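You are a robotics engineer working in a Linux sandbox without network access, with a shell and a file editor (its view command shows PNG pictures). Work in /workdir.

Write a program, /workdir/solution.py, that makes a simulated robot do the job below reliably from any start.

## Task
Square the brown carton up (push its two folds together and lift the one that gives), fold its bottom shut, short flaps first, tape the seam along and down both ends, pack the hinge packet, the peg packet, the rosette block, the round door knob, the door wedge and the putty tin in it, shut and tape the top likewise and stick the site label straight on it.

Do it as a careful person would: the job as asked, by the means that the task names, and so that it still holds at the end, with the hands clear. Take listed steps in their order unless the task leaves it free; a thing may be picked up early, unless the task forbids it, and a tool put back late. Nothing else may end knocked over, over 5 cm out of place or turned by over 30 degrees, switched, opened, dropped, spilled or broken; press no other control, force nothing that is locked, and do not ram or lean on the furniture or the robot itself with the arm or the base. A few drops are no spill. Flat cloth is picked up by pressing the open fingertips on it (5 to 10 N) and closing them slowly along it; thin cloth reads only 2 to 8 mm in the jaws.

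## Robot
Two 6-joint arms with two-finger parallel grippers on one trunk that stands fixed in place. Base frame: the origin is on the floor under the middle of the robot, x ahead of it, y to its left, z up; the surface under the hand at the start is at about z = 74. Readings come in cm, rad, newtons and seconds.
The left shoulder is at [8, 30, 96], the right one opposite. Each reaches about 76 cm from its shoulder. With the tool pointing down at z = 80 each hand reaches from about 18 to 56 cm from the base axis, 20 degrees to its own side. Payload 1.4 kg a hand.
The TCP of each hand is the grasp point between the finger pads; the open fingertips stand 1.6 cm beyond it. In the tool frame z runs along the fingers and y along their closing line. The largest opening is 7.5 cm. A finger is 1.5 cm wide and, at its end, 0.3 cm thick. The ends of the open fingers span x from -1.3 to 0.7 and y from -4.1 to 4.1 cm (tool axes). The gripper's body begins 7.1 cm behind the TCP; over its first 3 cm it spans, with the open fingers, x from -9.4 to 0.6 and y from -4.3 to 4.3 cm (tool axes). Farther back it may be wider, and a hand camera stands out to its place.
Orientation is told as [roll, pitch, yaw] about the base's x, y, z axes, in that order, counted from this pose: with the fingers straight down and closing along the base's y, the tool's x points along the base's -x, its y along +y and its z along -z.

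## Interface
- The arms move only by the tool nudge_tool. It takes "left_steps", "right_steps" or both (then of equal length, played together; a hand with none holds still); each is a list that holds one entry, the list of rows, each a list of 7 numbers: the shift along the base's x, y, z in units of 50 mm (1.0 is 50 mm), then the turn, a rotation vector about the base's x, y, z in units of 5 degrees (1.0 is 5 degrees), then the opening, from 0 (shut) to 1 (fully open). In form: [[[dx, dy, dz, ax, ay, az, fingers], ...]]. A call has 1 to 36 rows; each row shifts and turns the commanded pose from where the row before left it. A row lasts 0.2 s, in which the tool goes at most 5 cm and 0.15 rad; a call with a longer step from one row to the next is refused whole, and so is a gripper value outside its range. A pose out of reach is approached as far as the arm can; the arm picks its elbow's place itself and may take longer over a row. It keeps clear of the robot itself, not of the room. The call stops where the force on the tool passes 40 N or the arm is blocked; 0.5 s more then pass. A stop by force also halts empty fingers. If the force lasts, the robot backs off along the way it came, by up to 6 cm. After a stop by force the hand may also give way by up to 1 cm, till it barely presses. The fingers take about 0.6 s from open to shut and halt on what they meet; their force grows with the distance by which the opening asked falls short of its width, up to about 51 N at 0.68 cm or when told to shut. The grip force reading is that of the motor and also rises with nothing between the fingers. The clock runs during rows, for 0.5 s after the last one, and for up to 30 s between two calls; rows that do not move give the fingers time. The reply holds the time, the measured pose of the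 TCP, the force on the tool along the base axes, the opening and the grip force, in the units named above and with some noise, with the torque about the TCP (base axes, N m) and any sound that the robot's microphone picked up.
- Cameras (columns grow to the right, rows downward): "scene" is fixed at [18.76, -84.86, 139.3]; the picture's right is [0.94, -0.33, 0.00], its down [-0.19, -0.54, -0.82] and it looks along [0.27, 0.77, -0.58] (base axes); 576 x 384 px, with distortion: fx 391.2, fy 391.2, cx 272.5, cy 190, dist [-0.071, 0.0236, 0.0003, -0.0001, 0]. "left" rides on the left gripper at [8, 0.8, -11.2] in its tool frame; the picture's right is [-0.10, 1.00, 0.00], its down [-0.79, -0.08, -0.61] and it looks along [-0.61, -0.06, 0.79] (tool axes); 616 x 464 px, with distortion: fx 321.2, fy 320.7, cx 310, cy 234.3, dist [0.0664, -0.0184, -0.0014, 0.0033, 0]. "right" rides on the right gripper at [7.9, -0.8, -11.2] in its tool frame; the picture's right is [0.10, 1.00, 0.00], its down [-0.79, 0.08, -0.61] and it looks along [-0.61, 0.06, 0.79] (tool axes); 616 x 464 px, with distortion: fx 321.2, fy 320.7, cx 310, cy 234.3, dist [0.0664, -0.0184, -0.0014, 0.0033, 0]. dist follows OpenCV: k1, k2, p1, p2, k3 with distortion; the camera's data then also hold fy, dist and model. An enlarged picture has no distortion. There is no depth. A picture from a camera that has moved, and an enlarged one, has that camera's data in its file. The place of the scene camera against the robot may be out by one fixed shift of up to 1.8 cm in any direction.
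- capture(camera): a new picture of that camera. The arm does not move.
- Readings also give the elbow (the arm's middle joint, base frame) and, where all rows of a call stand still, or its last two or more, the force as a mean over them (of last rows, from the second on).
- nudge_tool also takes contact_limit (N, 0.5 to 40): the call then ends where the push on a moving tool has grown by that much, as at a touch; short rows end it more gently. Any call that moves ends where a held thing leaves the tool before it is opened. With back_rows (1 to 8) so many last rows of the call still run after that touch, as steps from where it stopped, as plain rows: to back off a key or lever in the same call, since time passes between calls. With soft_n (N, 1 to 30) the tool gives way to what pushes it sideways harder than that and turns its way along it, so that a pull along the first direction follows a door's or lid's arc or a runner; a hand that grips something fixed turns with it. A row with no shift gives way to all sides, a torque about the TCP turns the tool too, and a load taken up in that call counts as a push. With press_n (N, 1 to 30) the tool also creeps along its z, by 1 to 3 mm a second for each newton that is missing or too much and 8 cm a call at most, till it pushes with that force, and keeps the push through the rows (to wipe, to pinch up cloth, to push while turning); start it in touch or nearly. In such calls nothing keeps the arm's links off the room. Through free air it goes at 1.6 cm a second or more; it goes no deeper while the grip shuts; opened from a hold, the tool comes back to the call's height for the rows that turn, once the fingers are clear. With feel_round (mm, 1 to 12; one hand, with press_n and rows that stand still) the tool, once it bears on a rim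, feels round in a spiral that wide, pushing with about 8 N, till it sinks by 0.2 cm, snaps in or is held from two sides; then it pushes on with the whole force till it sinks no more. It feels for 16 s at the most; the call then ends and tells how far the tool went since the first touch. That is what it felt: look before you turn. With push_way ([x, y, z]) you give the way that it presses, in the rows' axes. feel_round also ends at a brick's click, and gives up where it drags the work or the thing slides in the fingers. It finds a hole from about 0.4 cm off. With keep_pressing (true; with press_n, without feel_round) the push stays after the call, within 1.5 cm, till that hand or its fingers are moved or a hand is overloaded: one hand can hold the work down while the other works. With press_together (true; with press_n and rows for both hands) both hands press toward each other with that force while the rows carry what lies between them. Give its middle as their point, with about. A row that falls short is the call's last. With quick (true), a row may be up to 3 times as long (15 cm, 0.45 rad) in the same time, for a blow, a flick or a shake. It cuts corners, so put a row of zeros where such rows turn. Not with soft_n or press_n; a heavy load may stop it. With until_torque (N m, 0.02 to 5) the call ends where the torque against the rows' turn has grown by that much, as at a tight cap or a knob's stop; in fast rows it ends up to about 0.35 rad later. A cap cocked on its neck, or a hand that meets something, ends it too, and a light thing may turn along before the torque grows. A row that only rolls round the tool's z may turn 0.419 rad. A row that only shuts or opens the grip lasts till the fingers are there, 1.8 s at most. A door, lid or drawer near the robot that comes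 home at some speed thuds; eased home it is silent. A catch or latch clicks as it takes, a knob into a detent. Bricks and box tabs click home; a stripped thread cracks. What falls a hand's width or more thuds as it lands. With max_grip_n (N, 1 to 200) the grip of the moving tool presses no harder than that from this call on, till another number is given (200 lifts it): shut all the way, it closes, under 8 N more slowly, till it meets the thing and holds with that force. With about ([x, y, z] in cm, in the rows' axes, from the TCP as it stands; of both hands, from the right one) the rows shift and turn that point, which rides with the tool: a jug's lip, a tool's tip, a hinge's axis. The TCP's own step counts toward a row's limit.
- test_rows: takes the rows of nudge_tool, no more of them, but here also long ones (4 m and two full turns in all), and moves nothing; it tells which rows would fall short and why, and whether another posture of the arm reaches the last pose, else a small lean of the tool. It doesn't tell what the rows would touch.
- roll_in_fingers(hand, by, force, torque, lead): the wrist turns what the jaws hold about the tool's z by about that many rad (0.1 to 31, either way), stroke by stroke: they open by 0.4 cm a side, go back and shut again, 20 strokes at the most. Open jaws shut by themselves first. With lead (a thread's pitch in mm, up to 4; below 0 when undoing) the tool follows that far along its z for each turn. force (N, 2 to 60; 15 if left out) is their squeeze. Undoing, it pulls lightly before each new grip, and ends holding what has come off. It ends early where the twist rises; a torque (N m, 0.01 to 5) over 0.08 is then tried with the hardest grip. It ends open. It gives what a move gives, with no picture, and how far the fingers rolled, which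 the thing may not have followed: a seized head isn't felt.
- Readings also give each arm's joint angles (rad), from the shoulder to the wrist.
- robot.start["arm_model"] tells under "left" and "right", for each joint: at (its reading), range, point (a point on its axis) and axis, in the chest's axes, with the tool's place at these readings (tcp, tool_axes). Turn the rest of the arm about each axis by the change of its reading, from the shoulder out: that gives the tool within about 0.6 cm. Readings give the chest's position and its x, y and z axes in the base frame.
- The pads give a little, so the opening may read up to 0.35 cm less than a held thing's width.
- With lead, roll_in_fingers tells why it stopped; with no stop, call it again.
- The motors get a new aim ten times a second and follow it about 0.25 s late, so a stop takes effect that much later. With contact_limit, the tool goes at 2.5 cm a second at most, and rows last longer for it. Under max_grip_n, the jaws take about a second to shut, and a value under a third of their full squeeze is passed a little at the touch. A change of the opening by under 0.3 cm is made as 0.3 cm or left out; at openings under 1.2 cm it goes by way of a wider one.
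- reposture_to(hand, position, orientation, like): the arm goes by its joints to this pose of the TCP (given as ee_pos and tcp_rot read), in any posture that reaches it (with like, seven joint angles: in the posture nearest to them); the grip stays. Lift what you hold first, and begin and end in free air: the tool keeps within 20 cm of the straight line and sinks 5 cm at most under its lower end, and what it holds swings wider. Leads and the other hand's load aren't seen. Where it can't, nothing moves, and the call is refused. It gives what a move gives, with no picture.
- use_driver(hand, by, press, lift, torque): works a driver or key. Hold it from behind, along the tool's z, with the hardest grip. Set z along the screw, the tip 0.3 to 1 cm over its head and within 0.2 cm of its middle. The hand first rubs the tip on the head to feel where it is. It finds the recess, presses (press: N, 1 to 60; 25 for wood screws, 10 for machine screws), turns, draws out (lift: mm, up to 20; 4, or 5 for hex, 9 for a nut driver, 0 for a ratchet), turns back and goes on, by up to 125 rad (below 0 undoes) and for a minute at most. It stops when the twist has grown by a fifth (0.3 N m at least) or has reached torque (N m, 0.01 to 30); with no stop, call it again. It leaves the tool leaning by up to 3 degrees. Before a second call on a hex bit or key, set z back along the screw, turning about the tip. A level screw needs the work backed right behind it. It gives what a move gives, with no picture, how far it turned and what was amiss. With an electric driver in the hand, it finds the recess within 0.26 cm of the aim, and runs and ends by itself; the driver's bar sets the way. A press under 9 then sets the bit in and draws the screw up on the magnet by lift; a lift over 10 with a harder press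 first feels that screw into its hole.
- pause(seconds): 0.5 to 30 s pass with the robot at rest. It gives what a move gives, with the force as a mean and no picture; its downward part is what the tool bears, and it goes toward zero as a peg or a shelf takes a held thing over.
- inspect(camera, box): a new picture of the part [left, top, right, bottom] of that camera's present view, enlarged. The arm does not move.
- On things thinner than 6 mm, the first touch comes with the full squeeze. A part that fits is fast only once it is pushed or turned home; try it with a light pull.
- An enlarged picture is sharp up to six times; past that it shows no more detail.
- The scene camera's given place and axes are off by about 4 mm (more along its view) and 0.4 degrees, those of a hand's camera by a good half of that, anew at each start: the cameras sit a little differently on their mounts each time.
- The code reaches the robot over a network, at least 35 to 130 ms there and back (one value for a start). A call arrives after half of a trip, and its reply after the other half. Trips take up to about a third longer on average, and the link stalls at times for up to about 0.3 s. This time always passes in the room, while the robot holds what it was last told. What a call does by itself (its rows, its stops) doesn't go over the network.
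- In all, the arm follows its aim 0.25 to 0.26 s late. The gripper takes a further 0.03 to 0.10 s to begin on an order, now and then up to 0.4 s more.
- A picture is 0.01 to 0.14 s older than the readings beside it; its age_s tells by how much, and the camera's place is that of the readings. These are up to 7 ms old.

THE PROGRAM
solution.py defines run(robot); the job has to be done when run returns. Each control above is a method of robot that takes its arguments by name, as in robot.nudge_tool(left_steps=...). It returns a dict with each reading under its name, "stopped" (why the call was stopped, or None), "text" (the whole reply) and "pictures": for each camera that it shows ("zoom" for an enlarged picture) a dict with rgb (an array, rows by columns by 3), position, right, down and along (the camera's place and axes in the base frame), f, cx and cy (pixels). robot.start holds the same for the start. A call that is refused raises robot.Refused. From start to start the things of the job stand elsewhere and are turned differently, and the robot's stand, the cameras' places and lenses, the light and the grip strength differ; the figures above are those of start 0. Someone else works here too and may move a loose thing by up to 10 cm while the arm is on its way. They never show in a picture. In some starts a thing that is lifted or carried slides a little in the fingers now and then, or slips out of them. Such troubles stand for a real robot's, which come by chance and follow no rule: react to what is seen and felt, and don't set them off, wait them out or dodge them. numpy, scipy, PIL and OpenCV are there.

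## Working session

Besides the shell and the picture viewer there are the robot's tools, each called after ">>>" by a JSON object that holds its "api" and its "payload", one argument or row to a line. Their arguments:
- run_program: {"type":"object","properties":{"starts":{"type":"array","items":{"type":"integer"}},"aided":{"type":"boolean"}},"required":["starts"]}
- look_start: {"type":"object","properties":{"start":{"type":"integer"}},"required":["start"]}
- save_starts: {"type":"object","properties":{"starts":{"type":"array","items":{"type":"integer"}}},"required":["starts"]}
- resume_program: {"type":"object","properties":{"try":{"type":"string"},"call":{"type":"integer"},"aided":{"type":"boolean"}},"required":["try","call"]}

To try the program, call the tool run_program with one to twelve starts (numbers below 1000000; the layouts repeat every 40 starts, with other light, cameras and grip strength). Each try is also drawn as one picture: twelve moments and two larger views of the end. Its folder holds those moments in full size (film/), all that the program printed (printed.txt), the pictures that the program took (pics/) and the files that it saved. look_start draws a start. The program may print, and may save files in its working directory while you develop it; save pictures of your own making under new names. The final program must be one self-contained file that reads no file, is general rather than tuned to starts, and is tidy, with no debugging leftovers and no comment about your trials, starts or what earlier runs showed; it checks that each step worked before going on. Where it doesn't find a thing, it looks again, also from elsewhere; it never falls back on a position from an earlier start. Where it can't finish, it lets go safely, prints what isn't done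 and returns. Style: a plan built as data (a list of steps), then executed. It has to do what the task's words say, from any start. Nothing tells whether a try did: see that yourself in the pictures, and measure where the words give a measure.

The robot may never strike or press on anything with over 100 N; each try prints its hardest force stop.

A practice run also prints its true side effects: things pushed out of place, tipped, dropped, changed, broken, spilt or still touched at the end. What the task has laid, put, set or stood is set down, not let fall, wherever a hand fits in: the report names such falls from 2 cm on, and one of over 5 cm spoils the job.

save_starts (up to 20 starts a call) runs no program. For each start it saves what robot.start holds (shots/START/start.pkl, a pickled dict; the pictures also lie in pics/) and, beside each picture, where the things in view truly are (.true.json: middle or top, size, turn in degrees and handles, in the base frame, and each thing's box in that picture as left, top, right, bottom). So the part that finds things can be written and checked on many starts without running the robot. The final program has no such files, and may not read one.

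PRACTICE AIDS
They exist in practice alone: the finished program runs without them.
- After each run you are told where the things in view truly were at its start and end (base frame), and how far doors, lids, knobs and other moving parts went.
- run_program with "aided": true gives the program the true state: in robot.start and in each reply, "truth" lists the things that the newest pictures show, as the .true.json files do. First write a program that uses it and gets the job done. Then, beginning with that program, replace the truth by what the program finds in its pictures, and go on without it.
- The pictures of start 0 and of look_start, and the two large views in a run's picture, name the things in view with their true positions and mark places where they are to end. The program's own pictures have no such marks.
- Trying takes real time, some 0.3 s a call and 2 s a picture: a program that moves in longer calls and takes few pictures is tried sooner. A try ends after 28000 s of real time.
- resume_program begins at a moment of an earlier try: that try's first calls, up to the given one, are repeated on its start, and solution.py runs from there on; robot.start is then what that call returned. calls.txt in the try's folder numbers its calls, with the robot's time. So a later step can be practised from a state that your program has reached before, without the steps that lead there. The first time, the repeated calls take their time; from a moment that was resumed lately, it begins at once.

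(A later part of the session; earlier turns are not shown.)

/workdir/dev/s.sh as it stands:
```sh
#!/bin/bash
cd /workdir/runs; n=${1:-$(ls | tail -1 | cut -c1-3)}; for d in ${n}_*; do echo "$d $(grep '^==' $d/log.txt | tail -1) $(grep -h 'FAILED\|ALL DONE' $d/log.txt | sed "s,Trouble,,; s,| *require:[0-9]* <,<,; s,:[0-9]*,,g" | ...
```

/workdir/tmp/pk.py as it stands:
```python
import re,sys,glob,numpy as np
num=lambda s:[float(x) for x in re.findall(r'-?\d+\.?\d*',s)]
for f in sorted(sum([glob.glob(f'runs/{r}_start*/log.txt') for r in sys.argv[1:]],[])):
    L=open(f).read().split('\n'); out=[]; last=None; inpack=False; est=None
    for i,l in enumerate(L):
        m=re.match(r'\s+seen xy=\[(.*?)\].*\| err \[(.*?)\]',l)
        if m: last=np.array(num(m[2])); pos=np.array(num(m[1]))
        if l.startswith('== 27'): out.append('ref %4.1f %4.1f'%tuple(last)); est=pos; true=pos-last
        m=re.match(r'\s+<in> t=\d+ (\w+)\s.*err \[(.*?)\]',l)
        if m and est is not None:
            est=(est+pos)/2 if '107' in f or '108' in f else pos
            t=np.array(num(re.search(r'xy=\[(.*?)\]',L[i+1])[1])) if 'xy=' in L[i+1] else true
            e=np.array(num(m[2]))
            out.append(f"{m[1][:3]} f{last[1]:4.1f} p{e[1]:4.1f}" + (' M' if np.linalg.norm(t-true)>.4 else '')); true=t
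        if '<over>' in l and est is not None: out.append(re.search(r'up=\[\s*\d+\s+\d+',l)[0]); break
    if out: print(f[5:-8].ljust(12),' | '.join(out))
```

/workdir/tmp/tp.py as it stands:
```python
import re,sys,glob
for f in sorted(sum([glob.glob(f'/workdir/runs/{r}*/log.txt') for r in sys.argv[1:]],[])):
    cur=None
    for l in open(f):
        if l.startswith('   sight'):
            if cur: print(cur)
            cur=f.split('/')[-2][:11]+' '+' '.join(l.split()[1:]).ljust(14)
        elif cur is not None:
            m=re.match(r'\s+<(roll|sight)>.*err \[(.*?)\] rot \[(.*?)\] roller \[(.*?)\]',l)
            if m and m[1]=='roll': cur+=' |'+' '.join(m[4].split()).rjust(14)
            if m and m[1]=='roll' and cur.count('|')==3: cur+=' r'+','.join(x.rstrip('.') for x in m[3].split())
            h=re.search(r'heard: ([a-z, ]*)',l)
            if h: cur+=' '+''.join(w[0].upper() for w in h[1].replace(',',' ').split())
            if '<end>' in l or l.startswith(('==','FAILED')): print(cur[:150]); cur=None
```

>>> {"api": "run_program", "payload": {
  "starts": [20,21,22,23,24,25,26,27],
  "aided": true
}}

```text
start 20: the program ran to its end; ended at 1354 s after 703 calls; force stops 0; side effects: none; picture: runs/113_start20/film.png
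truly, at the start (base frame, cm): brown carton middle [37.2, 19.0, 74.2], turned -79.0 degrees; hinge packet middle [45.7, 47.6, 75.4], turned -4.0 degrees; brown carton inside top [32.8, 18.2, 82.8], turned -79.0 degrees; peg packet middle [47.4, 38.0, 75.7], turned -167.0 degrees; rosette block middle [57.5, 17.5, 75.2], turned -86.0 degrees; round door knob middle [36.4, 40.3, 75.9], turned 135.0 degrees; door wedge middle [60.1, 30.5, 75.5], turned 167.0 degrees; putty tin middle [33.9, 58.3, 75.7], turned 105.0 degrees; brown carton back bottom flap middle [31.1, 0.6, 75.2], turned to 0.0 degrees (shut 90.0, open 0.0); brown carton back wall middle [40.3, 2.3, 75.2], turned to 178.0 degrees (shut 90.0, open 0.0); brown carton front bottom flap middle [28.0, 17.3, 74.2], turned to 0.0 degrees (shut 90.0, open 0.0); brown carton left wall middle [36.6, 22.5, 74.9], turned to 2.0 degrees (shut 90.0, open 0.0); brown carton left bottom flap middle [27.7, 20.8, 74.9], turned to 0.0 degrees (shut 90.0, open 0.0); brown carton left top flap middle [45.4, 24.1, 74.9], turned to 0.0 degrees (shut 90.0, open 0.0); brown carton back top flap middle [49.6, 4.1, 75.2], turned to 0.0 degrees (shut 90.0, open 0.0); brown carton front top flap middle [46.4, 20.8, 74.2], turned to 0.0 degrees (shut 90.0, open 0.0)
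truly, at the end (base frame, cm): brown carton middle [49.1, 4.3, 79.2], turned -89.0 degrees; site label middle [36.1, 4.5, 84.5], turned 1.0 degrees; label feeder middle [36.9, -37.2, 77.7], turned -69.0 degrees; brown carton left wall middle [40.2, 16.2, 79.2], turned to 88.7 degrees (shut 90.0, open 0.0); brown carton back top flap middle [36.0, 3.8, 84.3], turned to 90.2 degrees (shut 90.0, open 0.0); brown carton right wall middle [40.5, -8.2, 79.2], turned to 88.7 degrees (shut 90.0, open 0.0); brown carton back wall middle [31.7, 3.7, 79.2], turned to 91.3 degrees (shut 90.0, open 0.0); brown carton right top flap middle [40.4, -3.9, 83.7], turned to 92.9 degrees (shut 90.0, open 0.0); brown carton front top flap middle [44.7, 4.2, 84.3], turned to 90.1 degrees (shut 90.0, open 0.0); blue tape gun middle [52.0, -16.7, 76.9], turned -2.0 degrees
truly, parts that move: brown carton back bottom flap turns from 90 (shut) to 0 (open) degrees: 0 at the start, -1.6 to 90.5 on the way, 90 at the end; brown carton back wall turns from 90 (shut) to 0 (open) degrees: 178 at the start, 45 to 178 on the way, 91.3 at the end; brown carton front bottom flap turns from 90 (shut) to 0 (open) degrees: 0 at the start, -0.1 to 90.5 on the way, 90.1 at the end; brown carton left wall turns from 90 (shut) to 0 (open) degrees: 2 at the start, 2 to 131.2 on the way, 88.7 at the end; brown carton left bottom flap turns from 90 (shut) to 0 (open) degrees: 0 at the start, 0 to 162.8 on the way, 89.8 at the end; brown carton left top flap turns from 90 (shut) to 0 (open) degrees: 0 at the start, 0 to 140.7 on the way, 89.9 at the end; brown carton back top flap turns from 90 (shut) to 0 (open) degrees: 0 at the start, -1.2 to 90.4 on the way, 90.2 at the end; brown carton front top flap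 turns from 90 (shut) to 0 (open) degrees: 0 at the start, -1.2 to 90.4 on the way, 90.1 at the end
Trying again to pack thing 1 of 6: the hinge packet is not in the fingers.

start 21: the program ran to its end; ended at 485 s after 255 calls; force stops 0; side effects: none; picture: runs/113_start21/film.png
truly, at the start (base frame, cm): brown carton middle [45.7, 0.4, 74.2], turned -103.0 degrees; hinge packet middle [59.2, 24.1, 75.4], turned -45.0 degrees; brown carton inside top [41.3, 1.5, 82.8], turned -103.0 degrees; peg packet middle [27.5, 40.8, 75.7], turned 69.0 degrees; rosette block middle [39.1, 23.0, 75.2], turned -76.0 degrees; round door knob middle [48.4, 27.0, 75.9], turned 121.0 degrees; door wedge middle [43.8, 42.5, 75.5], turned -118.0 degrees; putty tin middle [59.1, 35.7, 75.7], turned -91.0 degrees; site label middle [38.1, -53.4, 81.5], turned -91.0 degrees; brown carton back bottom flap middle [32.7, -14.0, 75.2], turned to 0.0 degrees (shut 90.0, open 0.0); brown carton front bottom flap middle [36.5, 2.6, 74.2], turned to 0.0 degrees (shut 90.0, open 0.0); brown carton left bottom flap middle [37.7, 5.9, 74.9], turned to 0.0 degrees (shut 90.0, open 0.0); brown carton back wall middle [41.8, -16.1, 75.2], turned to 178.0 degrees (shut 90.0, open 0.0); brown carton left wall middle [46.5, 3.9, 74.9], turned to 2.0 degrees (shut 90.0, open 0.0); brown carton back top flap middle [50.9, -18.2, 75.2], turned to 0.0 degrees (shut 90.0, open 0.0); brown carton front top flap middle [54.8, -1.7, 74.2], turned to 0.0 degrees (shut 90.0, open 0.0)
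truly, at the end (base frame, cm): brown carton middle [45.7, 0.4, 74.2], turned -103.0 degrees; hinge packet middle [59.2, 24.1, 75.4], turned -45.0 degrees; brown carton inside top [41.3, 1.5, 82.8], turned -103.0 degrees; peg packet middle [27.5, 40.8, 75.7], turned 69.0 degrees; rosette block middle [39.1, 23.0, 75.2], turned -76.0 degrees; round door knob middle [48.4, 27.0, 75.9], turned 121.0 degrees; door wedge middle [43.8, 42.5, 75.5], turned -118.0 degrees; putty tin middle [59.1, 35.7, 75.7], turned -91.0 degrees; site label middle [38.1, -53.4, 81.5], turned -91.0 degrees; brown carton back top flap middle [50.9, -18.2, 75.2], turned to 0.0 degrees (shut 90.0, open 0.0); brown carton back wall middle [41.8, -16.1, 75.2], turned to 178.0 degrees (shut 90.0, open 0.0); blue tape gun middle [42.1, -37.7, 76.9], turned 3.0 degrees; brown carton left wall middle [46.5, 3.9, 74.9], turned to 2.0 degrees (shut 90.0, open 0.0); brown carton left bottom flap middle [37.7, 5.9, 74.9], turned to 0.0 degrees (shut 90.0, open 0.0); brown carton back bottom flap middle [32.7, -14.0, 75.2], turned to 0.0 degrees (shut 90.0, open 0.0); brown carton left top flap middle [55.2, 1.8, 74.9], turned to 0.0 degrees (shut 90.0, open 0.0)
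truly, parts that move: brown carton back bottom flap turns from 90 (shut) to 0 (open) degrees: 0 at the start, 0 to 0 on the way, 0 at the end; brown carton front bottom flap turns from 90 (shut) to 0 (open) degrees: 0 at the start, 0 to 0 on the way, 0 at the end; brown carton left bottom flap turns from 90 (shut) to 0 (open) degrees: 0 at the start, 0 to 0 on the way, 0 at the end; brown carton back wall turns from 90 (shut) to 0 (open) degrees: 178 at the start, 178 to 178 on the way, 178 at the end; brown carton left wall turns from 90 (shut) to 0 (open) degrees: 2 at the start, 2 to 2 on the way, 2 at the end; brown carton back top flap turns from 90 (shut) to 0 (open) degrees: 0 at the start, 0 to 0 on the way, 0 at the end; brown carton front top flap turns from 90 (shut) to 0 (open) degrees: 0 at the start, 0 to 0 on the way, 0 at the end; brown carton left top flap turns from 90 (shut) to 0 (open) degrees: 0 at the start, 0 to 0 on the way, 0 at the end
Trying again to find the things: a move was stopped.
Trying again to find the things: a move was stopped.

start 22: the program ran to its end; ended at 652 s after 290 calls; force stops 0; side effects: none; picture: runs/113_start22/film.png
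truly, at the start (base frame, cm): hinge packet middle [41.7, 24.5, 75.4], turned -31.0 degrees; brown carton inside top [42.7, 1.9, 82.8], turned -97.0 degrees; peg packet middle [41.4, 39.2, 75.7], turned 99.0 degrees; rosette block middle [53.9, 31.1, 75.2], turned -66.0 degrees; round door knob middle [72.1, 23.1, 75.9], turned -94.0 degrees; door wedge middle [71.3, 33.0, 75.5], turned 173.0 degrees; putty tin middle [56.5, 41.0, 75.7], turned 75.0 degrees; site label middle [52.5, -53.5, 81.5], turned -72.0 degrees; brown carton back bottom flap middle [35.7, -14.4, 75.2], turned to 0.0 degrees (shut 90.0, open 0.0); brown carton front bottom flap middle [37.8, 2.5, 74.2], turned to 0.0 degrees (shut 90.0, open 0.0); brown carton right bottom flap middle [35.7, -17.9, 74.5], turned to -0.0 degrees (shut 90.0, open 0.0); brown carton left bottom flap middle [38.6, 5.9, 74.9], turned to 0.0 degrees (shut 90.0, open 0.0); brown carton back wall middle [45.0, -15.5, 75.2], turned to 178.0 degrees (shut 90.0, open 0.0); brown carton right wall middle [44.6, -19.0, 74.5], turned to 2.0 degrees (shut 90.0, open 0.0); brown carton left wall middle [47.5, 4.9, 74.9], turned to 2.0 degrees (shut 90.0, open 0.0); brown carton back top flap middle [54.4, -16.6, 75.2], turned to 0.0 degrees (shut 90.0, open 0.0)
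truly, at the end (base frame, cm): brown carton middle [50.5, -1.5, 87.6], turned 101.0 degrees; hinge packet middle [41.7, 24.5, 75.4], turned -31.0 degrees; brown carton inside top [42.0, -3.2, 92.1], turned 101.0 degrees; peg packet middle [41.4, 39.2, 75.7], turned 99.0 degrees; rosette block middle [53.9, 31.1, 75.2], turned -66.0 degrees; round door knob middle [72.1, 23.1, 75.9], turned -94.0 degrees; door wedge middle [71.3, 33.0, 75.5], turned 173.0 degrees; putty tin middle [56.5, 41.0, 75.7], turned 75.0 degrees; site label middle [52.5, -53.5, 81.5], turned -72.0 degrees; brown carton right wall middle [39.6, 9.0, 87.6], turned to 88.2 degrees (shut 90.0, open 0.0); brown carton right bottom flap middle [40.3, 4.7, 92.0], turned to 94.8 degrees (shut 90.0, open 0.0); brown carton back bottom flap middle [37.6, -3.6, 92.7], turned to 90.4 degrees (shut 90.0, open 0.0); brown carton back wall middle [33.4, -4.4, 87.6], turned to 91.8 degrees (shut 90.0, open 0.0); brown carton left bottom flap middle [43.6, -10.7, 91.9], turned to 95.8 degrees (shut 90.0, open 0.0); brown carton right top flap middle [39.6, 9.0, 78.7], turned to -0.0 degrees (shut 90.0, open 0.0); brown carton front bottom flap middle [46.3, -2.4, 92.7], turned to 90.4 degrees (shut 90.0, open 0.0)
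truly, parts that move: brown carton back bottom flap turns from 90 (shut) to 0 (open) degrees: 0 at the start, -2.2 to 90.4 on the way, 90.4 at the end; brown carton front bottom flap turns from 90 (shut) to 0 (open) degrees: 0 at the start, -0.1 to 90.5 on the way, 90.4 at the end; brown carton right bottom flap turns from 90 (shut) to 0 (open) degrees: -0 at the start, -1.2 to 163 on the way, 94.8 at the end; brown carton left bottom flap turns from 90 (shut) to 0 (open) degrees: 0 at the start, 0 to 164.3 on the way, 95.8 at the end; brown carton back wall turns from 90 (shut) to 0 (open) degrees: 178 at the start, 45 to 178 on the way, 91.8 at the end; brown carton right wall turns from 90 (shut) to 0 (open) degrees: 2 at the start, 2 to 135 on the way, 88.2 at the end; brown carton left wall turns from 90 (shut) to 0 (open) degrees: 2 at the start, 2 to 135 on the way, 88.2 at the end; brown carton back top flap turns from 90 (shut) to 0 (open) degrees: 0 at the start, -1.1 to 2.1 on the way, -0.9 at the end
Trying again to tape the bottom down its other end: the gun has slipped from the fingers.
Trying again to tape the bottom down its other end: the gun is not found.

start 23: the program ran to its end; ended at 1465 s after 745 calls; force stops 0; side effects: none; picture: runs/113_start23/film.png
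truly, at the start (base frame, cm): hinge packet middle [65.7, 46.1, 75.4], turned -168.0 degrees; brown carton inside top [52.9, 23.1, 82.8], turned -110.0 degrees; peg packet middle [39.5, 50.9, 75.7], turned -14.0 degrees; rosette block middle [54.8, 48.5, 75.2], turned 81.0 degrees; round door knob middle [52.9, 58.5, 75.9], turned -48.0 degrees; door wedge middle [37.2, 24.5, 75.5], turned 31.0 degrees; putty tin middle [35.5, 59.9, 75.7], turned -159.0 degrees; site label middle [52.7, -34.6, 81.5], turned -69.0 degrees; brown carton right bottom flap middle [41.8, 5.3, 74.5], turned to -0.0 degrees (shut 90.0, open 0.0); brown carton back bottom flap middle [42.6, 8.7, 75.2], turned to 0.0 degrees (shut 90.0, open 0.0); brown carton right wall middle [50.3, 2.2, 74.5], turned to 2.0 degrees (shut 90.0, open 0.0); brown carton back wall middle [51.4, 5.6, 75.2], turned to 178.0 degrees (shut 90.0, open 0.0); brown carton front bottom flap middle [48.3, 24.7, 74.2], turned to 0.0 degrees (shut 90.0, open 0.0); blue tape gun middle [53.9, -16.4, 76.9], turned 4.0 degrees; brown carton back top flap middle [60.3, 2.4, 75.2], turned to 0.0 degrees (shut 90.0, open 0.0); brown carton left bottom flap middle [49.8, 27.9, 74.9], turned to 0.0 degrees (shut 90.0, open 0.0)
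truly, at the end (base frame, cm): brown carton middle [50.1, 4.8, 79.2], turned -92.0 degrees; site label middle [36.6, 5.1, 84.5], turned 0.0 degrees; brown carton left wall middle [41.8, 17.1, 79.2], turned to 88.7 degrees (shut 90.0, open 0.0); label feeder middle [55.1, -33.7, 77.7], turned -69.0 degrees; brown carton back top flap middle [37.0, 4.9, 84.3], turned to 90.1 degrees (shut 90.0, open 0.0); brown carton right wall middle [41.0, -7.2, 79.2], turned to 88.7 degrees (shut 90.0, open 0.0); brown carton back wall middle [32.7, 5.1, 79.2], turned to 91.3 degrees (shut 90.0, open 0.0); brown carton right top flap middle [41.1, -2.9, 83.8], turned to 91.9 degrees (shut 90.0, open 0.0); brown carton front top flap middle [45.8, 5.0, 84.3], turned to 90.1 degrees (shut 90.0, open 0.0); blue tape gun middle [54.0, -16.2, 76.9], turned 2.0 degrees
truly, parts that move: brown carton right bottom flap turns from 90 (shut) to 0 (open) degrees: -0 at the start, -1.3 to 163.9 on the way, 89.7 at the end; brown carton back bottom flap turns from 90 (shut) to 0 (open) degrees: 0 at the start, -2.2 to 90.5 on the way, 90 at the end; brown carton right wall turns from 90 (shut) to 0 (open) degrees: 2 at the start, 2 to 135 on the way, 88.7 at the end; brown carton back wall turns from 90 (shut) to 0 (open) degrees: 178 at the start, 45 to 178 on the way, 91.3 at the end; brown carton front bottom flap turns from 90 (shut) to 0 (open) degrees: 0 at the start, -0.4 to 90.5 on the way, 90 at the end; brown carton back top flap turns from 90 (shut) to 0 (open) degrees: 0 at the start, -0.8 to 90.3 on the way, 90.1 at the end; brown carton left bottom flap turns from 90 (shut) to 0 (open) degrees: 0 at the start, 0 to 163 on the way, 89.8 at the end; brown carton left wall turns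 from 90 (shut) to 0 (open) degrees: 2 at the start, 2 to 131.2 on the way, 88.7 at the end
Trying again to pack thing 1 of 6: the door wedge is not in the fingers.

start 24: the program ran to its end; ended at 1476 s after 791 calls; force stops 0; side effects: none; picture: runs/113_start24/film.png
truly, at the start (base frame, cm): brown carton middle [36.7, 21.7, 74.2], turned -68.0 degrees; hinge packet middle [34.1, 42.8, 75.4], turned -83.0 degrees; brown carton inside top [32.6, 20.1, 82.8], turned -68.0 degrees; peg packet middle [26.8, 57.1, 75.7], turned -80.0 degrees; rosette block middle [41.3, 64.6, 75.2], turned 133.0 degrees; round door knob middle [43.4, 47.2, 75.9], turned -73.0 degrees; door wedge middle [53.8, 40.9, 75.5], turned 57.0 degrees; putty tin middle [54.1, 59.6, 75.7], turned -48.0 degrees; site label middle [39.1, -31.2, 81.5], turned -97.0 degrees; brown carton back bottom flap middle [34.4, 2.5, 75.2], turned to 0.0 degrees (shut 90.0, open 0.0); brown carton left wall middle [35.4, 25.0, 74.9], turned to 2.0 degrees (shut 90.0, open 0.0); brown carton left bottom flap middle [27.1, 21.6, 74.9], turned to 0.0 degrees (shut 90.0, open 0.0); brown carton back wall middle [43.1, 6.0, 75.2], turned to 178.0 degrees (shut 90.0, open 0.0); brown carton left top flap middle [43.8, 28.4, 74.9], turned to 0.0 degrees (shut 90.0, open 0.0); blue tape gun middle [41.8, -14.4, 76.9], turned 4.0 degrees; brown carton front bottom flap middle [28.1, 18.2, 74.2], turned to 0.0 degrees (shut 90.0, open 0.0)
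truly, at the end (base frame, cm): brown carton middle [50.9, 8.6, 79.2], turned -91.0 degrees; site label middle [37.7, 7.7, 84.5], turned 2.0 degrees; label feeder middle [41.6, -31.5, 77.7], turned -97.0 degrees; brown carton left wall middle [42.3, 20.7, 79.2], turned to 88.9 degrees (shut 90.0, open 0.0); blue tape gun middle [42.8, -13.6, 76.9], turned 2.0 degrees; brown carton back top flap middle [37.8, 8.4, 84.3], turned to 90.1 degrees (shut 90.0, open 0.0); brown carton back wall middle [33.5, 8.4, 79.2], turned to 91.1 degrees (shut 90.0, open 0.0); brown carton front top flap middle [46.6, 8.6, 84.3], turned to 90.1 degrees (shut 90.0, open 0.0); brown carton right wall middle [42.1, -3.7, 79.2], turned to 88.9 degrees (shut 90.0, open 0.0)
truly, parts that move: brown carton back bottom flap turns from 90 (shut) to 0 (open) degrees: 0 at the start, -4.3 to 90.5 on the way, 90 at the end; brown carton left wall turns from 90 (shut) to 0 (open) degrees: 2 at the start, 2 to 131.2 on the way, 88.9 at the end; brown carton left bottom flap turns from 90 (shut) to 0 (open) degrees: 0 at the start, -0.3 to 162.7 on the way, 89.7 at the end; brown carton back wall turns from 90 (shut) to 0 (open) degrees: 178 at the start, 45 to 178 on the way, 91.1 at the end; brown carton left top flap turns from 90 (shut) to 0 (open) degrees: 0 at the start, 0 to 140.8 on the way, 89.9 at the end; brown carton front bottom flap turns from 90 (shut) to 0 (open) degrees: 0 at the start, -1.3 to 90.6 on the way, 90 at the end; brown carton front top flap turns from 90 (shut) to 0 (open) degrees: 0 at the start, -0.7 to 90.3 on the way, 90.1 at the end; brown carton back top flap turns from 90 (shut) to 0 (open) degrees: 0 at the start, -1.4 to 90.4 on the way, 90.1 at the end
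Trying again to pack thing 2 of 6: the door wedge has slipped from the fingers.
Trying again to pack thing 6 of 6: the putty tin has slipped from the fingers.

start 25: the program ran to its end; ended at 207 s after 108 calls; force stops 0; side effects: none; picture: runs/113_start25/film.png
truly, at the start (base frame, cm): brown carton middle [43.2, 1.7, 74.2], turned -65.0 degrees; hinge packet middle [70.1, 26.4, 75.4], turned -50.0 degrees; brown carton inside top [39.1, -0.2, 82.8], turned -65.0 degrees; peg packet middle [47.4, 32.6, 75.7], turned -178.0 degrees; rosette block middle [46.5, 22.1, 75.2], turned -108.0 degrees; round door knob middle [36.4, 37.7, 75.9], turned -37.0 degrees; door wedge middle [57.1, 19.2, 75.5], turned 11.0 degrees; putty tin middle [57.3, 35.9, 75.7], turned -143.0 degrees; site label middle [36.9, -51.4, 81.5], turned -107.0 degrees; brown carton front bottom flap middle [34.7, -2.3, 74.2], turned to 0.0 degrees (shut 90.0, open 0.0); brown carton left bottom flap middle [33.5, 1.1, 74.9], turned to 0.0 degrees (shut 90.0, open 0.0); brown carton back bottom flap middle [41.8, -17.7, 75.2], turned to 0.0 degrees (shut 90.0, open 0.0); brown carton left wall middle [41.7, 4.9, 74.9], turned to 2.0 degrees (shut 90.0, open 0.0); brown carton back wall middle [50.3, -13.8, 75.2], turned to 178.0 degrees (shut 90.0, open 0.0); brown carton front top flap middle [51.7, 5.6, 74.2], turned to 0.0 degrees (shut 90.0, open 0.0); brown carton left top flap middle [49.9, 8.6, 74.9], turned to 0.0 degrees (shut 90.0, open 0.0)
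truly, at the end (base frame, cm): brown carton middle [44.8, 14.2, 75.6], turned -92.0 degrees; hinge packet middle [71.8, 27.5, 75.4], turned -70.0 degrees; peg packet middle [47.4, 32.6, 75.7], turned -178.0 degrees; rosette block middle [45.1, 25.2, 75.2], turned -84.0 degrees; round door knob middle [36.4, 37.7, 75.9], turned -37.0 degrees; door wedge middle [65.0, 26.4, 75.5], turned 14.0 degrees; putty tin middle [57.3, 35.9, 75.7], turned -143.0 degrees; site label middle [36.9, -51.4, 81.5], turned -107.0 degrees; brown carton left bottom flap middle [36.1, 22.2, 84.6], turned to -0.0 degrees (shut 90.0, open 0.0); brown carton left wall middle [45.1, 21.9, 84.6], turned to 66.3 degrees (shut 90.0, open 0.0); brown carton back bottom flap middle [35.2, 5.8, 90.6], turned to 0.1 degrees (shut 90.0, open 0.0); brown carton back wall middle [44.6, 5.5, 90.6], turned to 113.7 degrees (shut 90.0, open 0.0); brown carton right bottom flap middle [35.4, -2.0, 81.6], turned to -0.0 degrees (shut 90.0, open 0.0); brown carton right wall middle [44.4, -2.2, 81.6], turned to 66.3 degrees (shut 90.0, open 0.0); brown carton left top flap middle [54.0, 21.7, 84.6], turned to 0.0 degrees (shut 90.0, open 0.0); brown carton back top flap middle [54.0, 5.3, 90.6], turned to -0.1 degrees (shut 90.0, open 0.0)
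truly, parts that move: brown carton front bottom flap turns from 90 (shut) to 0 (open) degrees: 0 at the start, -0.1 to 0 on the way, -0.1 at the end; brown carton left bottom flap turns from 90 (shut) to 0 (open) degrees: 0 at the start, 0 to 0 on the way, -0 at the end; brown carton back bottom flap turns from 90 (shut) to 0 (open) degrees: 0 at the start, -1.6 to 0.1 on the way, 0.1 at the end; brown carton left wall turns from 90 (shut) to 0 (open) degrees: 2 at the start, 2 to 66.9 on the way, 66.3 at the end; brown carton back wall turns from 90 (shut) to 0 (open) degrees: 178 at the start, 45 to 178 on the way, 113.7 at the end; brown carton front top flap turns from 90 (shut) to 0 (open) degrees: 0 at the start, 0 to 0.1 on the way, 0.1 at the end; brown carton left top flap turns from 90 (shut) to 0 (open) degrees: 0 at the start, 0 to 0 on the way, 0 at the end; brown carton back top flap turns from 90 (shut) to 0 (open) degrees: 0 at the start, -0.1 to 0 on the way, -0.1 at the end
Trying again to square the carton up: the left hand cannot reach [ 33. -13.  76.].
Trying again to square the carton up: the left hand cannot reach [ 35. -11.  76.].

start 26: the program ran to its end; ended at 1401 s after 722 calls; force stops 0; side effects: none; picture: runs/113_start26/film.png
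truly, at the start (base frame, cm): brown carton middle [42.5, 18.8, 74.2], turned -96.0 degrees; hinge packet middle [34.6, 55.4, 75.4], turned 30.0 degrees; brown carton inside top [38.1, 19.3, 82.8], turned -96.0 degrees; peg packet middle [31.3, 39.2, 75.7], turned -102.0 degrees; rosette block middle [40.5, 43.8, 75.2], turned 27.0 degrees; round door knob middle [50.2, 40.2, 75.9], turned 158.0 degrees; door wedge middle [61.0, 39.9, 75.5], turned -104.0 degrees; putty tin middle [62.4, 55.0, 75.7], turned 44.0 degrees; site label middle [36.3, -36.5, 81.5], turned -98.0 degrees; brown carton back bottom flap middle [31.4, 2.9, 75.2], turned to 0.0 degrees (shut 90.0, open 0.0); brown carton back wall middle [40.7, 1.9, 75.2], turned to 178.0 degrees (shut 90.0, open 0.0); brown carton front bottom flap middle [33.2, 19.8, 74.2], turned to 0.0 degrees (shut 90.0, open 0.0); brown carton left bottom flap middle [33.9, 23.2, 74.9], turned to 0.0 degrees (shut 90.0, open 0.0); brown carton back top flap middle [50.0, 0.9, 75.2], turned to 0.0 degrees (shut 90.0, open 0.0); brown carton left wall middle [42.9, 22.3, 74.9], turned to 2.0 degrees (shut 90.0, open 0.0); brown carton front top flap middle [51.8, 17.8, 74.2], turned to 0.0 degrees (shut 90.0, open 0.0)
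truly, at the end (base frame, cm): brown carton middle [50.4, 2.1, 79.2], turned -88.0 degrees; site label middle [37.7, 2.8, 84.5], turned 3.0 degrees; label feeder middle [38.8, -36.9, 77.7], turned -98.0 degrees; brown carton left wall middle [41.3, 13.8, 79.2], turned to 88.9 degrees (shut 90.0, open 0.0); brown carton right wall middle [42.2, -10.6, 79.2], turned to 88.9 degrees (shut 90.0, open 0.0); brown carton left top flap middle [41.5, 9.4, 83.9], turned to 89.9 degrees (shut 90.0, open 0.0); brown carton right top flap middle [42.0, -6.3, 83.6], turned to 93.5 degrees (shut 90.0, open 0.0); blue tape gun middle [54.0, -18.2, 76.9], turned -1.0 degrees; brown carton back top flap middle [37.4, 1.3, 84.3], turned to 90.2 degrees (shut 90.0, open 0.0)
truly, parts that move: brown carton back bottom flap turns from 90 (shut) to 0 (open) degrees: 0 at the start, -1.2 to 90.5 on the way, 90 at the end; brown carton back wall turns from 90 (shut) to 0 (open) degrees: 178 at the start, 45 to 178 on the way, 91.1 at the end; brown carton front bottom flap turns from 90 (shut) to 0 (open) degrees: 0 at the start, -0.5 to 90.5 on the way, 90 at the end; brown carton left bottom flap turns from 90 (shut) to 0 (open) degrees: 0 at the start, -0.4 to 162.8 on the way, 89.7 at the end; brown carton back top flap turns from 90 (shut) to 0 (open) degrees: 0 at the start, -0.9 to 90.4 on the way, 90.2 at the end; brown carton left wall turns from 90 (shut) to 0 (open) degrees: 2 at the start, 2 to 130.8 on the way, 88.9 at the end; brown carton front top flap turns from 90 (shut) to 0 (open) degrees: 0 at the start, -1.1 to 90.4 on the way, 90.1 at the end; brown carton left top flap turns from 90 (shut) to 0 (open) degrees: 0 at the start, -1.5 to 140.7 on the way, 89.9 at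 the end
Trying again to put the tape gun back: the gun has slipped from the fingers.

start 27: the program ran to its end; ended at 312 s after 160 calls; force stops 0; side effects: none; picture: runs/113_start27/film.png
truly, at the start (base frame, cm): brown carton middle [40.9, 11.7, 74.2], turned -56.0 degrees; hinge packet middle [30.3, 33.4, 75.4], turned -100.0 degrees; brown carton inside top [37.2, 9.2, 82.8], turned -56.0 degrees; peg packet middle [29.6, 48.6, 75.7], turned 91.0 degrees; rosette block middle [49.3, 48.2, 75.2], turned -153.0 degrees; round door knob middle [43.1, 36.0, 75.9], turned 43.0 degrees; door wedge middle [55.7, 40.3, 75.5], turned 10.0 degrees; putty tin middle [65.1, 44.5, 75.7], turned 170.0 degrees; brown carton front bottom flap middle [33.1, 6.5, 74.2], turned to 0.0 degrees (shut 90.0, open 0.0); brown carton left bottom flap middle [31.5, 9.6, 74.9], turned to 0.0 degrees (shut 90.0, open 0.0); brown carton back bottom flap middle [42.6, -7.6, 75.2], turned to 0.0 degrees (shut 90.0, open 0.0); brown carton left wall middle [39.0, 14.6, 74.9], turned to 2.0 degrees (shut 90.0, open 0.0); brown carton back wall middle [50.4, -2.4, 75.2], turned to 178.0 degrees (shut 90.0, open 0.0); brown carton left top flap middle [46.4, 19.7, 74.9], turned to 0.0 degrees (shut 90.0, open 0.0); brown carton front top flap middle [48.7, 17.0, 74.2], turned to 0.0 degrees (shut 90.0, open 0.0); brown carton back top flap middle [58.2, 2.9, 75.2], turned to 0.0 degrees (shut 90.0, open 0.0)
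truly, at the end (base frame, cm): brown carton middle [54.6, 12.5, 74.2], turned -80.0 degrees; hinge packet middle [30.3, 33.4, 75.4], turned -100.0 degrees; brown carton inside top [50.2, 11.7, 82.8], turned -80.0 degrees; peg packet middle [29.6, 48.6, 75.7], turned 91.0 degrees; rosette block middle [51.4, 48.4, 75.2], turned -172.0 degrees; round door knob middle [39.9, 51.3, 75.9], turned 137.0 degrees; door wedge middle [65.8, 52.0, 75.5], turned -65.0 degrees; putty tin middle [68.4, 45.3, 75.7], turned 148.0 degrees; site label middle [40.9, -41.3, 81.5], turned -88.0 degrees; brown carton front bottom flap middle [45.4, 10.9, 74.2], turned to 0.5 degrees (shut 90.0, open 0.0); brown carton right wall middle [58.1, -7.7, 75.1], turned to 6.2 degrees (shut 90.0, open 0.0); brown carton left bottom flap middle [45.1, 14.5, 75.5], turned to -0.3 degrees (shut 90.0, open 0.0); brown carton right bottom flap middle [49.2, -9.2, 75.1], turned to -0.0 degrees (shut 90.0, open 0.0); brown carton back wall middle [57.4, -4.2, 76.4], turned to 173.8 degrees (shut 90.0, open 0.0); brown carton back bottom flap middle [48.2, -5.8, 76.4], turned to 0.4 degrees (shut 90.0, open 0.0); brown carton right top flap middle [66.9, -6.2, 75.1], turned to -0.0 degrees (shut 90.0, open 0.0)
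truly, parts that move: brown carton front bottom flap turns from 90 (shut) to 0 (open) degrees: 0 at the start, 0 to 0.8 on the way, 0.5 at the end; brown carton left bottom flap turns from 90 (shut) to 0 (open) degrees: 0 at the start, -0.3 to 1.3 on the way, -0.3 at the end; brown carton back bottom flap turns from 90 (shut) to 0 (open) degrees: 0 at the start, -1.1 to 1.9 on the way, 0.4 at the end; brown carton left wall turns from 90 (shut) to 0 (open) degrees: 2 at the start, 2 to 135 on the way, 6.1 at the end; brown carton back wall turns from 90 (shut) to 0 (open) degrees: 178 at the start, 45 to 178 on the way, 173.8 at the end; brown carton left top flap turns from 90 (shut) to 0 (open) degrees: 0 at the start, -0.1 to 0 on the way, -0.1 at the end; brown carton front top flap turns from 90 (shut) to 0 (open) degrees: 0 at the start, 0 to 0.9 on the way, 0.4 at the end; brown carton back top flap turns from 90 (shut) to 0 (open) degrees: 0 at the start, 0 to 0 on the way, 0 at the end
Trying again to square the carton up: the right hand cannot reach [50. -6. 97.].
Trying again to square the carton up: the carton is not found.
```

```bash
cd /workdir; dev/s.sh; python3 tmp/pk.py 113; python3 tmp/tp.py 113 | cut -c5-
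```

```text
113_start20 == 57 let_go t=1354.0 call=703 cpu=0 mb=462 FAILED in 28 pack_one t=583 call=281 ('the hinge packet is not in the fingers')  < require_hold < take < put_in < pack_one
ALL DONE
113_start21 == -1 recover t=347.9 call=183 cpu=2 mb=529 FAILED in 1 take_stock t=186 call=101 ('a move was stopped')  | send < send < move < go < travel < look_round < take_stock
FAILED in 1 take_stock t=335 call=176 ('a move was stopped')  | send < send < move < go < travel < look_round < take_stock
FAILED in 1 take_stock t=485 call=251 ('a move was stopped')  | send < send < move < go < travel < look_round < take_stock
113_start22 == 21 fetch_gun t=406.1 call=190 cpu=1 mb=500 FAILED in 22 lay_tape t=413 call=191 ('the gun has slipped from the fingers')  | lose < send < send < move < travel < lay_tape
FAILED in -1 recover t=530 call=249 ('the gun is not found')  < recover
FAILED in -1 recover t=626 call=287 ('the carton is not found')  < find < recover
113_start23 == 57 let_go t=1464.9 call=745 cpu=0 mb=596 FAILED in 28 pack_one t=652 call=310 ('the door wedge is not in the fingers')  < require_hold < take < put_in < pack_one
ALL DONE
113_start24 == 57 let_go t=1475.6 call=791 cpu=0 mb=483 FAILED in 29 pack_one t=646 call=325 ('the door wedge has slipped from the fingers')  | lose < send < send < move < go < take < put_in < pack_one
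FAILED in 33 pack_one t=940 call=506 ('the putty tin has slipped from the fingers')  | lose < send < send < move < go < take < put_in < pack_one
ALL DONE
113_start25 == 4 bring_carton t=153.7 call=73 cpu=0 mb=457 FAILED in 4 bring_carton t=112 call=52 ('the left hand cannot reach [ 33. -13.  76.]')  < solve < solve < move < go < shove_ahead < bring_carton
FAILED in 4 bring_carton t=140 call=67 ('the left hand cannot reach [ 35. -11.  76.]')  < solve < solve < move < go < shove_ahead < bring_carton
FAILED in 5 square_up t=204 call=105 ('the carton has not stayed open')  < square_up
113_start26 == 57 let_go t=1400.9 call=722 cpu=0 mb=469 FAILED in 53 return_gun t=1182 call=592 ('the gun has slipped from the fingers')  | lose < send < send < move < go < lay_gun < return_gun
ALL DONE
113_start27 == 4 bring_carton t=259.8 call=120 cpu=3 mb=498 FAILED in 5 square_up t=147 call=71 ('the right hand cannot reach [50. -6. 97.]')  < solve < solve < move < square_up
FAILED in 4 bring_carton t=202 call=96 ('the carton is not found')  < find < approach < shove_right < bring_carton
FAILED in 5 square_up t=311 call=159 ('the fingertip does not find the edge of the lower flap')  | press_ledge < square_up
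113_start20  ref  0.0  0.0 | doo f-0.0 p 0.5 | peg f-0.1 p 0.5 | ros f-0.1 p-0.2 | hin f-0.1 p-0.2 | rou f-0.3 p 0.2 | put f-0.1 p-0.4 | up=[153 141
113_start23  ref  0.2  0.1 | doo f 0.1 p-0.0 | peg f 0.1 p 0.3 | ros f-0.2 p-0.3 | hin f 0.1 p-0.5 | put f 0.1 p-0.5 | rou f 0.2 p-0.6 | up=[151 141
113_start24  ref  0.1  0.2 | hin f-0.1 p 0.2 | doo f-0.1 p 0.3 | peg f-0.2 p 0.6 | ros f-0.1 p-0.1 | rou f-0.1 p-0.5 | put f-0.1 p-0.3 | up=[152 141
113_start26  ref  0.0 -0.1 | ros f-0.2 p-0.1 | hin f 0.1 p-0.8 | doo f-0.1 p 0.2 | peg f-0.1 p 0.5 | rou f-0.0 p-0.6 | put f-0.0 p-0.5 | up=[154 141
start20 0.78 -0.6 0.2  |0.4 -15.4 -7.1 |0.2 -13.5 -7.8 R |0.9 -13.5 -0.9 r-0,2,1 |  0.9 -10.4 3. RRR |   0.9 -0.6 1. RR
start20 0.77 -1.2 -0.1 |0.2 -14.9 -7.5 |0.3 -13.5 -7.5 R |0.7 -13.7 -1.1 r-0,1,1 | 0.5 -10.9 2.3 RRR |  0.7 -0.8 0.8 RR
start20 0.77 -0.6 0.0  |-0.1 -15.2 -7.3 |-0.5 -13.5 -7.6 RSR |-0. -13.5 -1.1 r-0,1,0 |  0.5 -11. 2.6 RRR |  0.4 -1.2 0.9 RR
start20 0.76 -1.0 -0.2 |0.2 -14.9 -7.8 R | 0. -13.6 -7.9 RSR |0.1 -13.5 -1.9 r-0,1,1 | 0.5 -10.6 2.4 RRR |  0.5 -0.8 0.8 RR
start22 0.69 -0.8 -0.9 |0.3 -15.3 -7.4 |0.1 -13.5 -7.4 R | 0.7 -13.6 -1. r-0,3,1 | 0.8 -10.7 2.9 RRR |  0.4 -0.6 0.9 RR
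start23 0.7 -0.8 -0.6  |0.2 -14.8 -7.1 |-0.2 -13.5 -7.3 R |0.3 -13.6 -0.8 r-0,2,0 | 0.3 -10.8 3.3 RRR |  -0.1 -1. 0.9 RR
start23 0.67 -0.9 -0.8 | 0.6 -14.4 -7. |0.3 -13.6 -7.3 R |0.2 -13.5 -0.7 r-0,0,0 | 0.6 -10.2 3.4 RRR |  0.1 -0.4 0.9 RR
start23 0.71 -0.8 -0.5 |1.1 -14.7 -5.4 R |0.4 -13.6 -6.5 SRR |  1. -12.8 0.7 r-0,1,0 |  0.6 -10. 3.5 RRR | -0.1 -0.5 0.9 RR
start23 0.68 -1.0 -0.8 | 0.7 -14.1 -6. R |0.7 -13.4 -6.5 SRR |  0.8 -13. 0.4 r-0,1,-0 | 0.4 -10.6 2.6 RRR | -0.1 -0.5 0.9 RR
start24 0.77 0.0 -1.0  |0.4 -15.8 -7.5 |-0.4 -13.6 -8.3 R |0.4 -13.5 -1.2 r-0,2,1 |  0.7 -9.9 3.2 RRR |  0.8 -0.4 0.9 RR
start24 0.75 -1.0 -0.1 |-0.6 -14.4 -7.9 |-0.5 -13.6 -7.9 R |-0.1 -13.5 -1.4 r-0,2,1 |-0.2 -10.4 2.5 RRR |  0.1 -0.6 0.9 RR
start24 0.73 -0.2 -1.5 | 0.6 -15. -6.6 |-0.2 -13.4 -7.1 RSR |-0.4 -13.5 -1.6 r-0,2,-0 R |-0.3 -10.4 1.8 RRR |   0. -0.5 0.9 RR
start24 0.72 -0.8 -0.2 |0.7 -14.8 -6.8 |0.2 -13.5 -7.4 RSR |-0.5 -13.5 -1.8 r-0,1,0 |-0.4 -10.9 1.6 RRR |   0.2 -0.5 1. RR
start26 0.69 -1.2 -0.3 |-0.2 -15.4 -7.6 |-0.5 -13.5 -7.9 R | -0. -13.5 -1. r-0,1,0 |-0.2 -10.7 2.1 RRR |  0.2 -0.4 0.9 RR
start26 0.67 -1.0 -0.2 |0.3 -14.3 -7.4 |0.3 -13.6 -7.5 R |0.7 -13.7 -1.1 r-0,1,1 | 0.1 -10.4 1.9 RRR |  0.2 -0.6 0.8 RR
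start26 0.71 -0.8 -0.3 |0.9 -15.5 -6.7 | 0.4 -13.4 -7. RSRR |0.7 -13.3 -0.6 r-0,0,-0 | 0.5 -10.4 2.6 RRR |  0.4 -0.8 0.8 RR
start26 0.71 -1.3 -1.4 |0.9 -14.4 -7.3 R |0.4 -13.6 -7.6 RSR |0.9 -13.4 -1.1 r-0,1,0 | 0.7 -10.1 2.3 RRR |  0.6 -0.7 0.9 RR
```

```bash
cd /workdir; ls; wc -l src/*.py; dev/s.sh 113
```

```text
__pycache__
dev
log.txt
pics
rec.txt
runs
shots
solution.py
src
src_old1
src_old2
start0
tmp
   382 src/a_base.py
   208 src/b_calib.py
   276 src/c_room.py
   136 src/d_fit.py
   213 src/d_see.py
   316 src/e_carton.py
    72 src/f_turn.py
   276 src/g_tape.py
   241 src/h_pack.py
   144 src/i_label.py
    44 src/y_mend.py
    98 src/z_plan.py
  2406 total
113_start20 == 57 let_go t=1354.0 call=703 cpu=0 mb=462 FAILED in 28 pack_one t=583 call=281 ('the hinge packet is not in the fingers')  < require_hold < take < put_in < pack_one
ALL DONE
113_start21 == -1 recover t=347.9 call=183 cpu=2 mb=529 FAILED in 1 take_stock t=186 call=101 ('a move was stopped')  | send < send < move < go < travel < look_round < take_stock
FAILED in 1 take_stock t=335 call=176 ('a move was stopped')  | send < send < move < go < travel < look_round < take_stock
FAILED in 1 take_stock t=485 call=251 ('a move was stopped')  | send < send < move < go < travel < look_round < take_stock
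113_start22 == 21 fetch_gun t=406.1 call=190 cpu=1 mb=500 FAILED in 22 lay_tape t=413 call=191 ('the gun has slipped from the fingers')  | lose < send < send < move < travel < lay_tape
FAILED in -1 recover t=530 call=249 ('the gun is not found')  < recover
FAILED in -1 recover t=626 call=287 ('the carton is not found')  < find < recover
113_start23 == 57 let_go t=1464.9 call=745 cpu=0 mb=596 FAILED in 28 pack_one t=652 call=310 ('the door wedge is not in the fingers')  < require_hold < take < put_in < pack_one
ALL DONE
113_start24 == 57 let_go t=1475.6 call=791 cpu=0 mb=483 FAILED in 29 pack_one t=646 call=325 ('the door wedge has slipped from the fingers')  | lose < send < send < move < go < take < put_in < pack_one
FAILED in 33 pack_one t=940 call=506 ('the putty tin has slipped from the fingers')  | lose < send < send < move < go < take < put_in < pack_one
ALL DONE
113_start25 == 4 bring_carton t=153.7 call=73 cpu=0 mb=457 FAILED in 4 bring_carton t=112 call=52 ('the left hand cannot reach [ 33. -13.  76.]')  < solve < solve < move < go < shove_ahead < bring_carton
FAILED in 4 bring_carton t=140 call=67 ('the left hand cannot reach [ 35. -11.  76.]')  < solve < solve < move < go < shove_ahead < bring_carton
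FAILED in 5 square_up t=204 call=105 ('the carton has not stayed open')  < square_up
113_start26 == 57 let_go t=1400.9 call=722 cpu=0 mb=469 FAILED in 53 return_gun t=1182 call=592 ('the gun has slipped from the fingers')  | lose < send < send < move < go < lay_gun < return_gun
ALL DONE
113_start27 == 4 bring_carton t=259.8 call=120 cpu=3 mb=498 FAILED in 5 square_up t=147 call=71 ('the right hand cannot reach [50. -6. 97.]')  < solve < solve < move < square_up
FAILED in 4 bring_carton t=202 call=96 ('the carton is not found')  < find < approach < shove_right < bring_carton
FAILED in 5 square_up t=311 call=159 ('the fingertip does not find the edge of the lower flap')  | press_ledge < square_up
```

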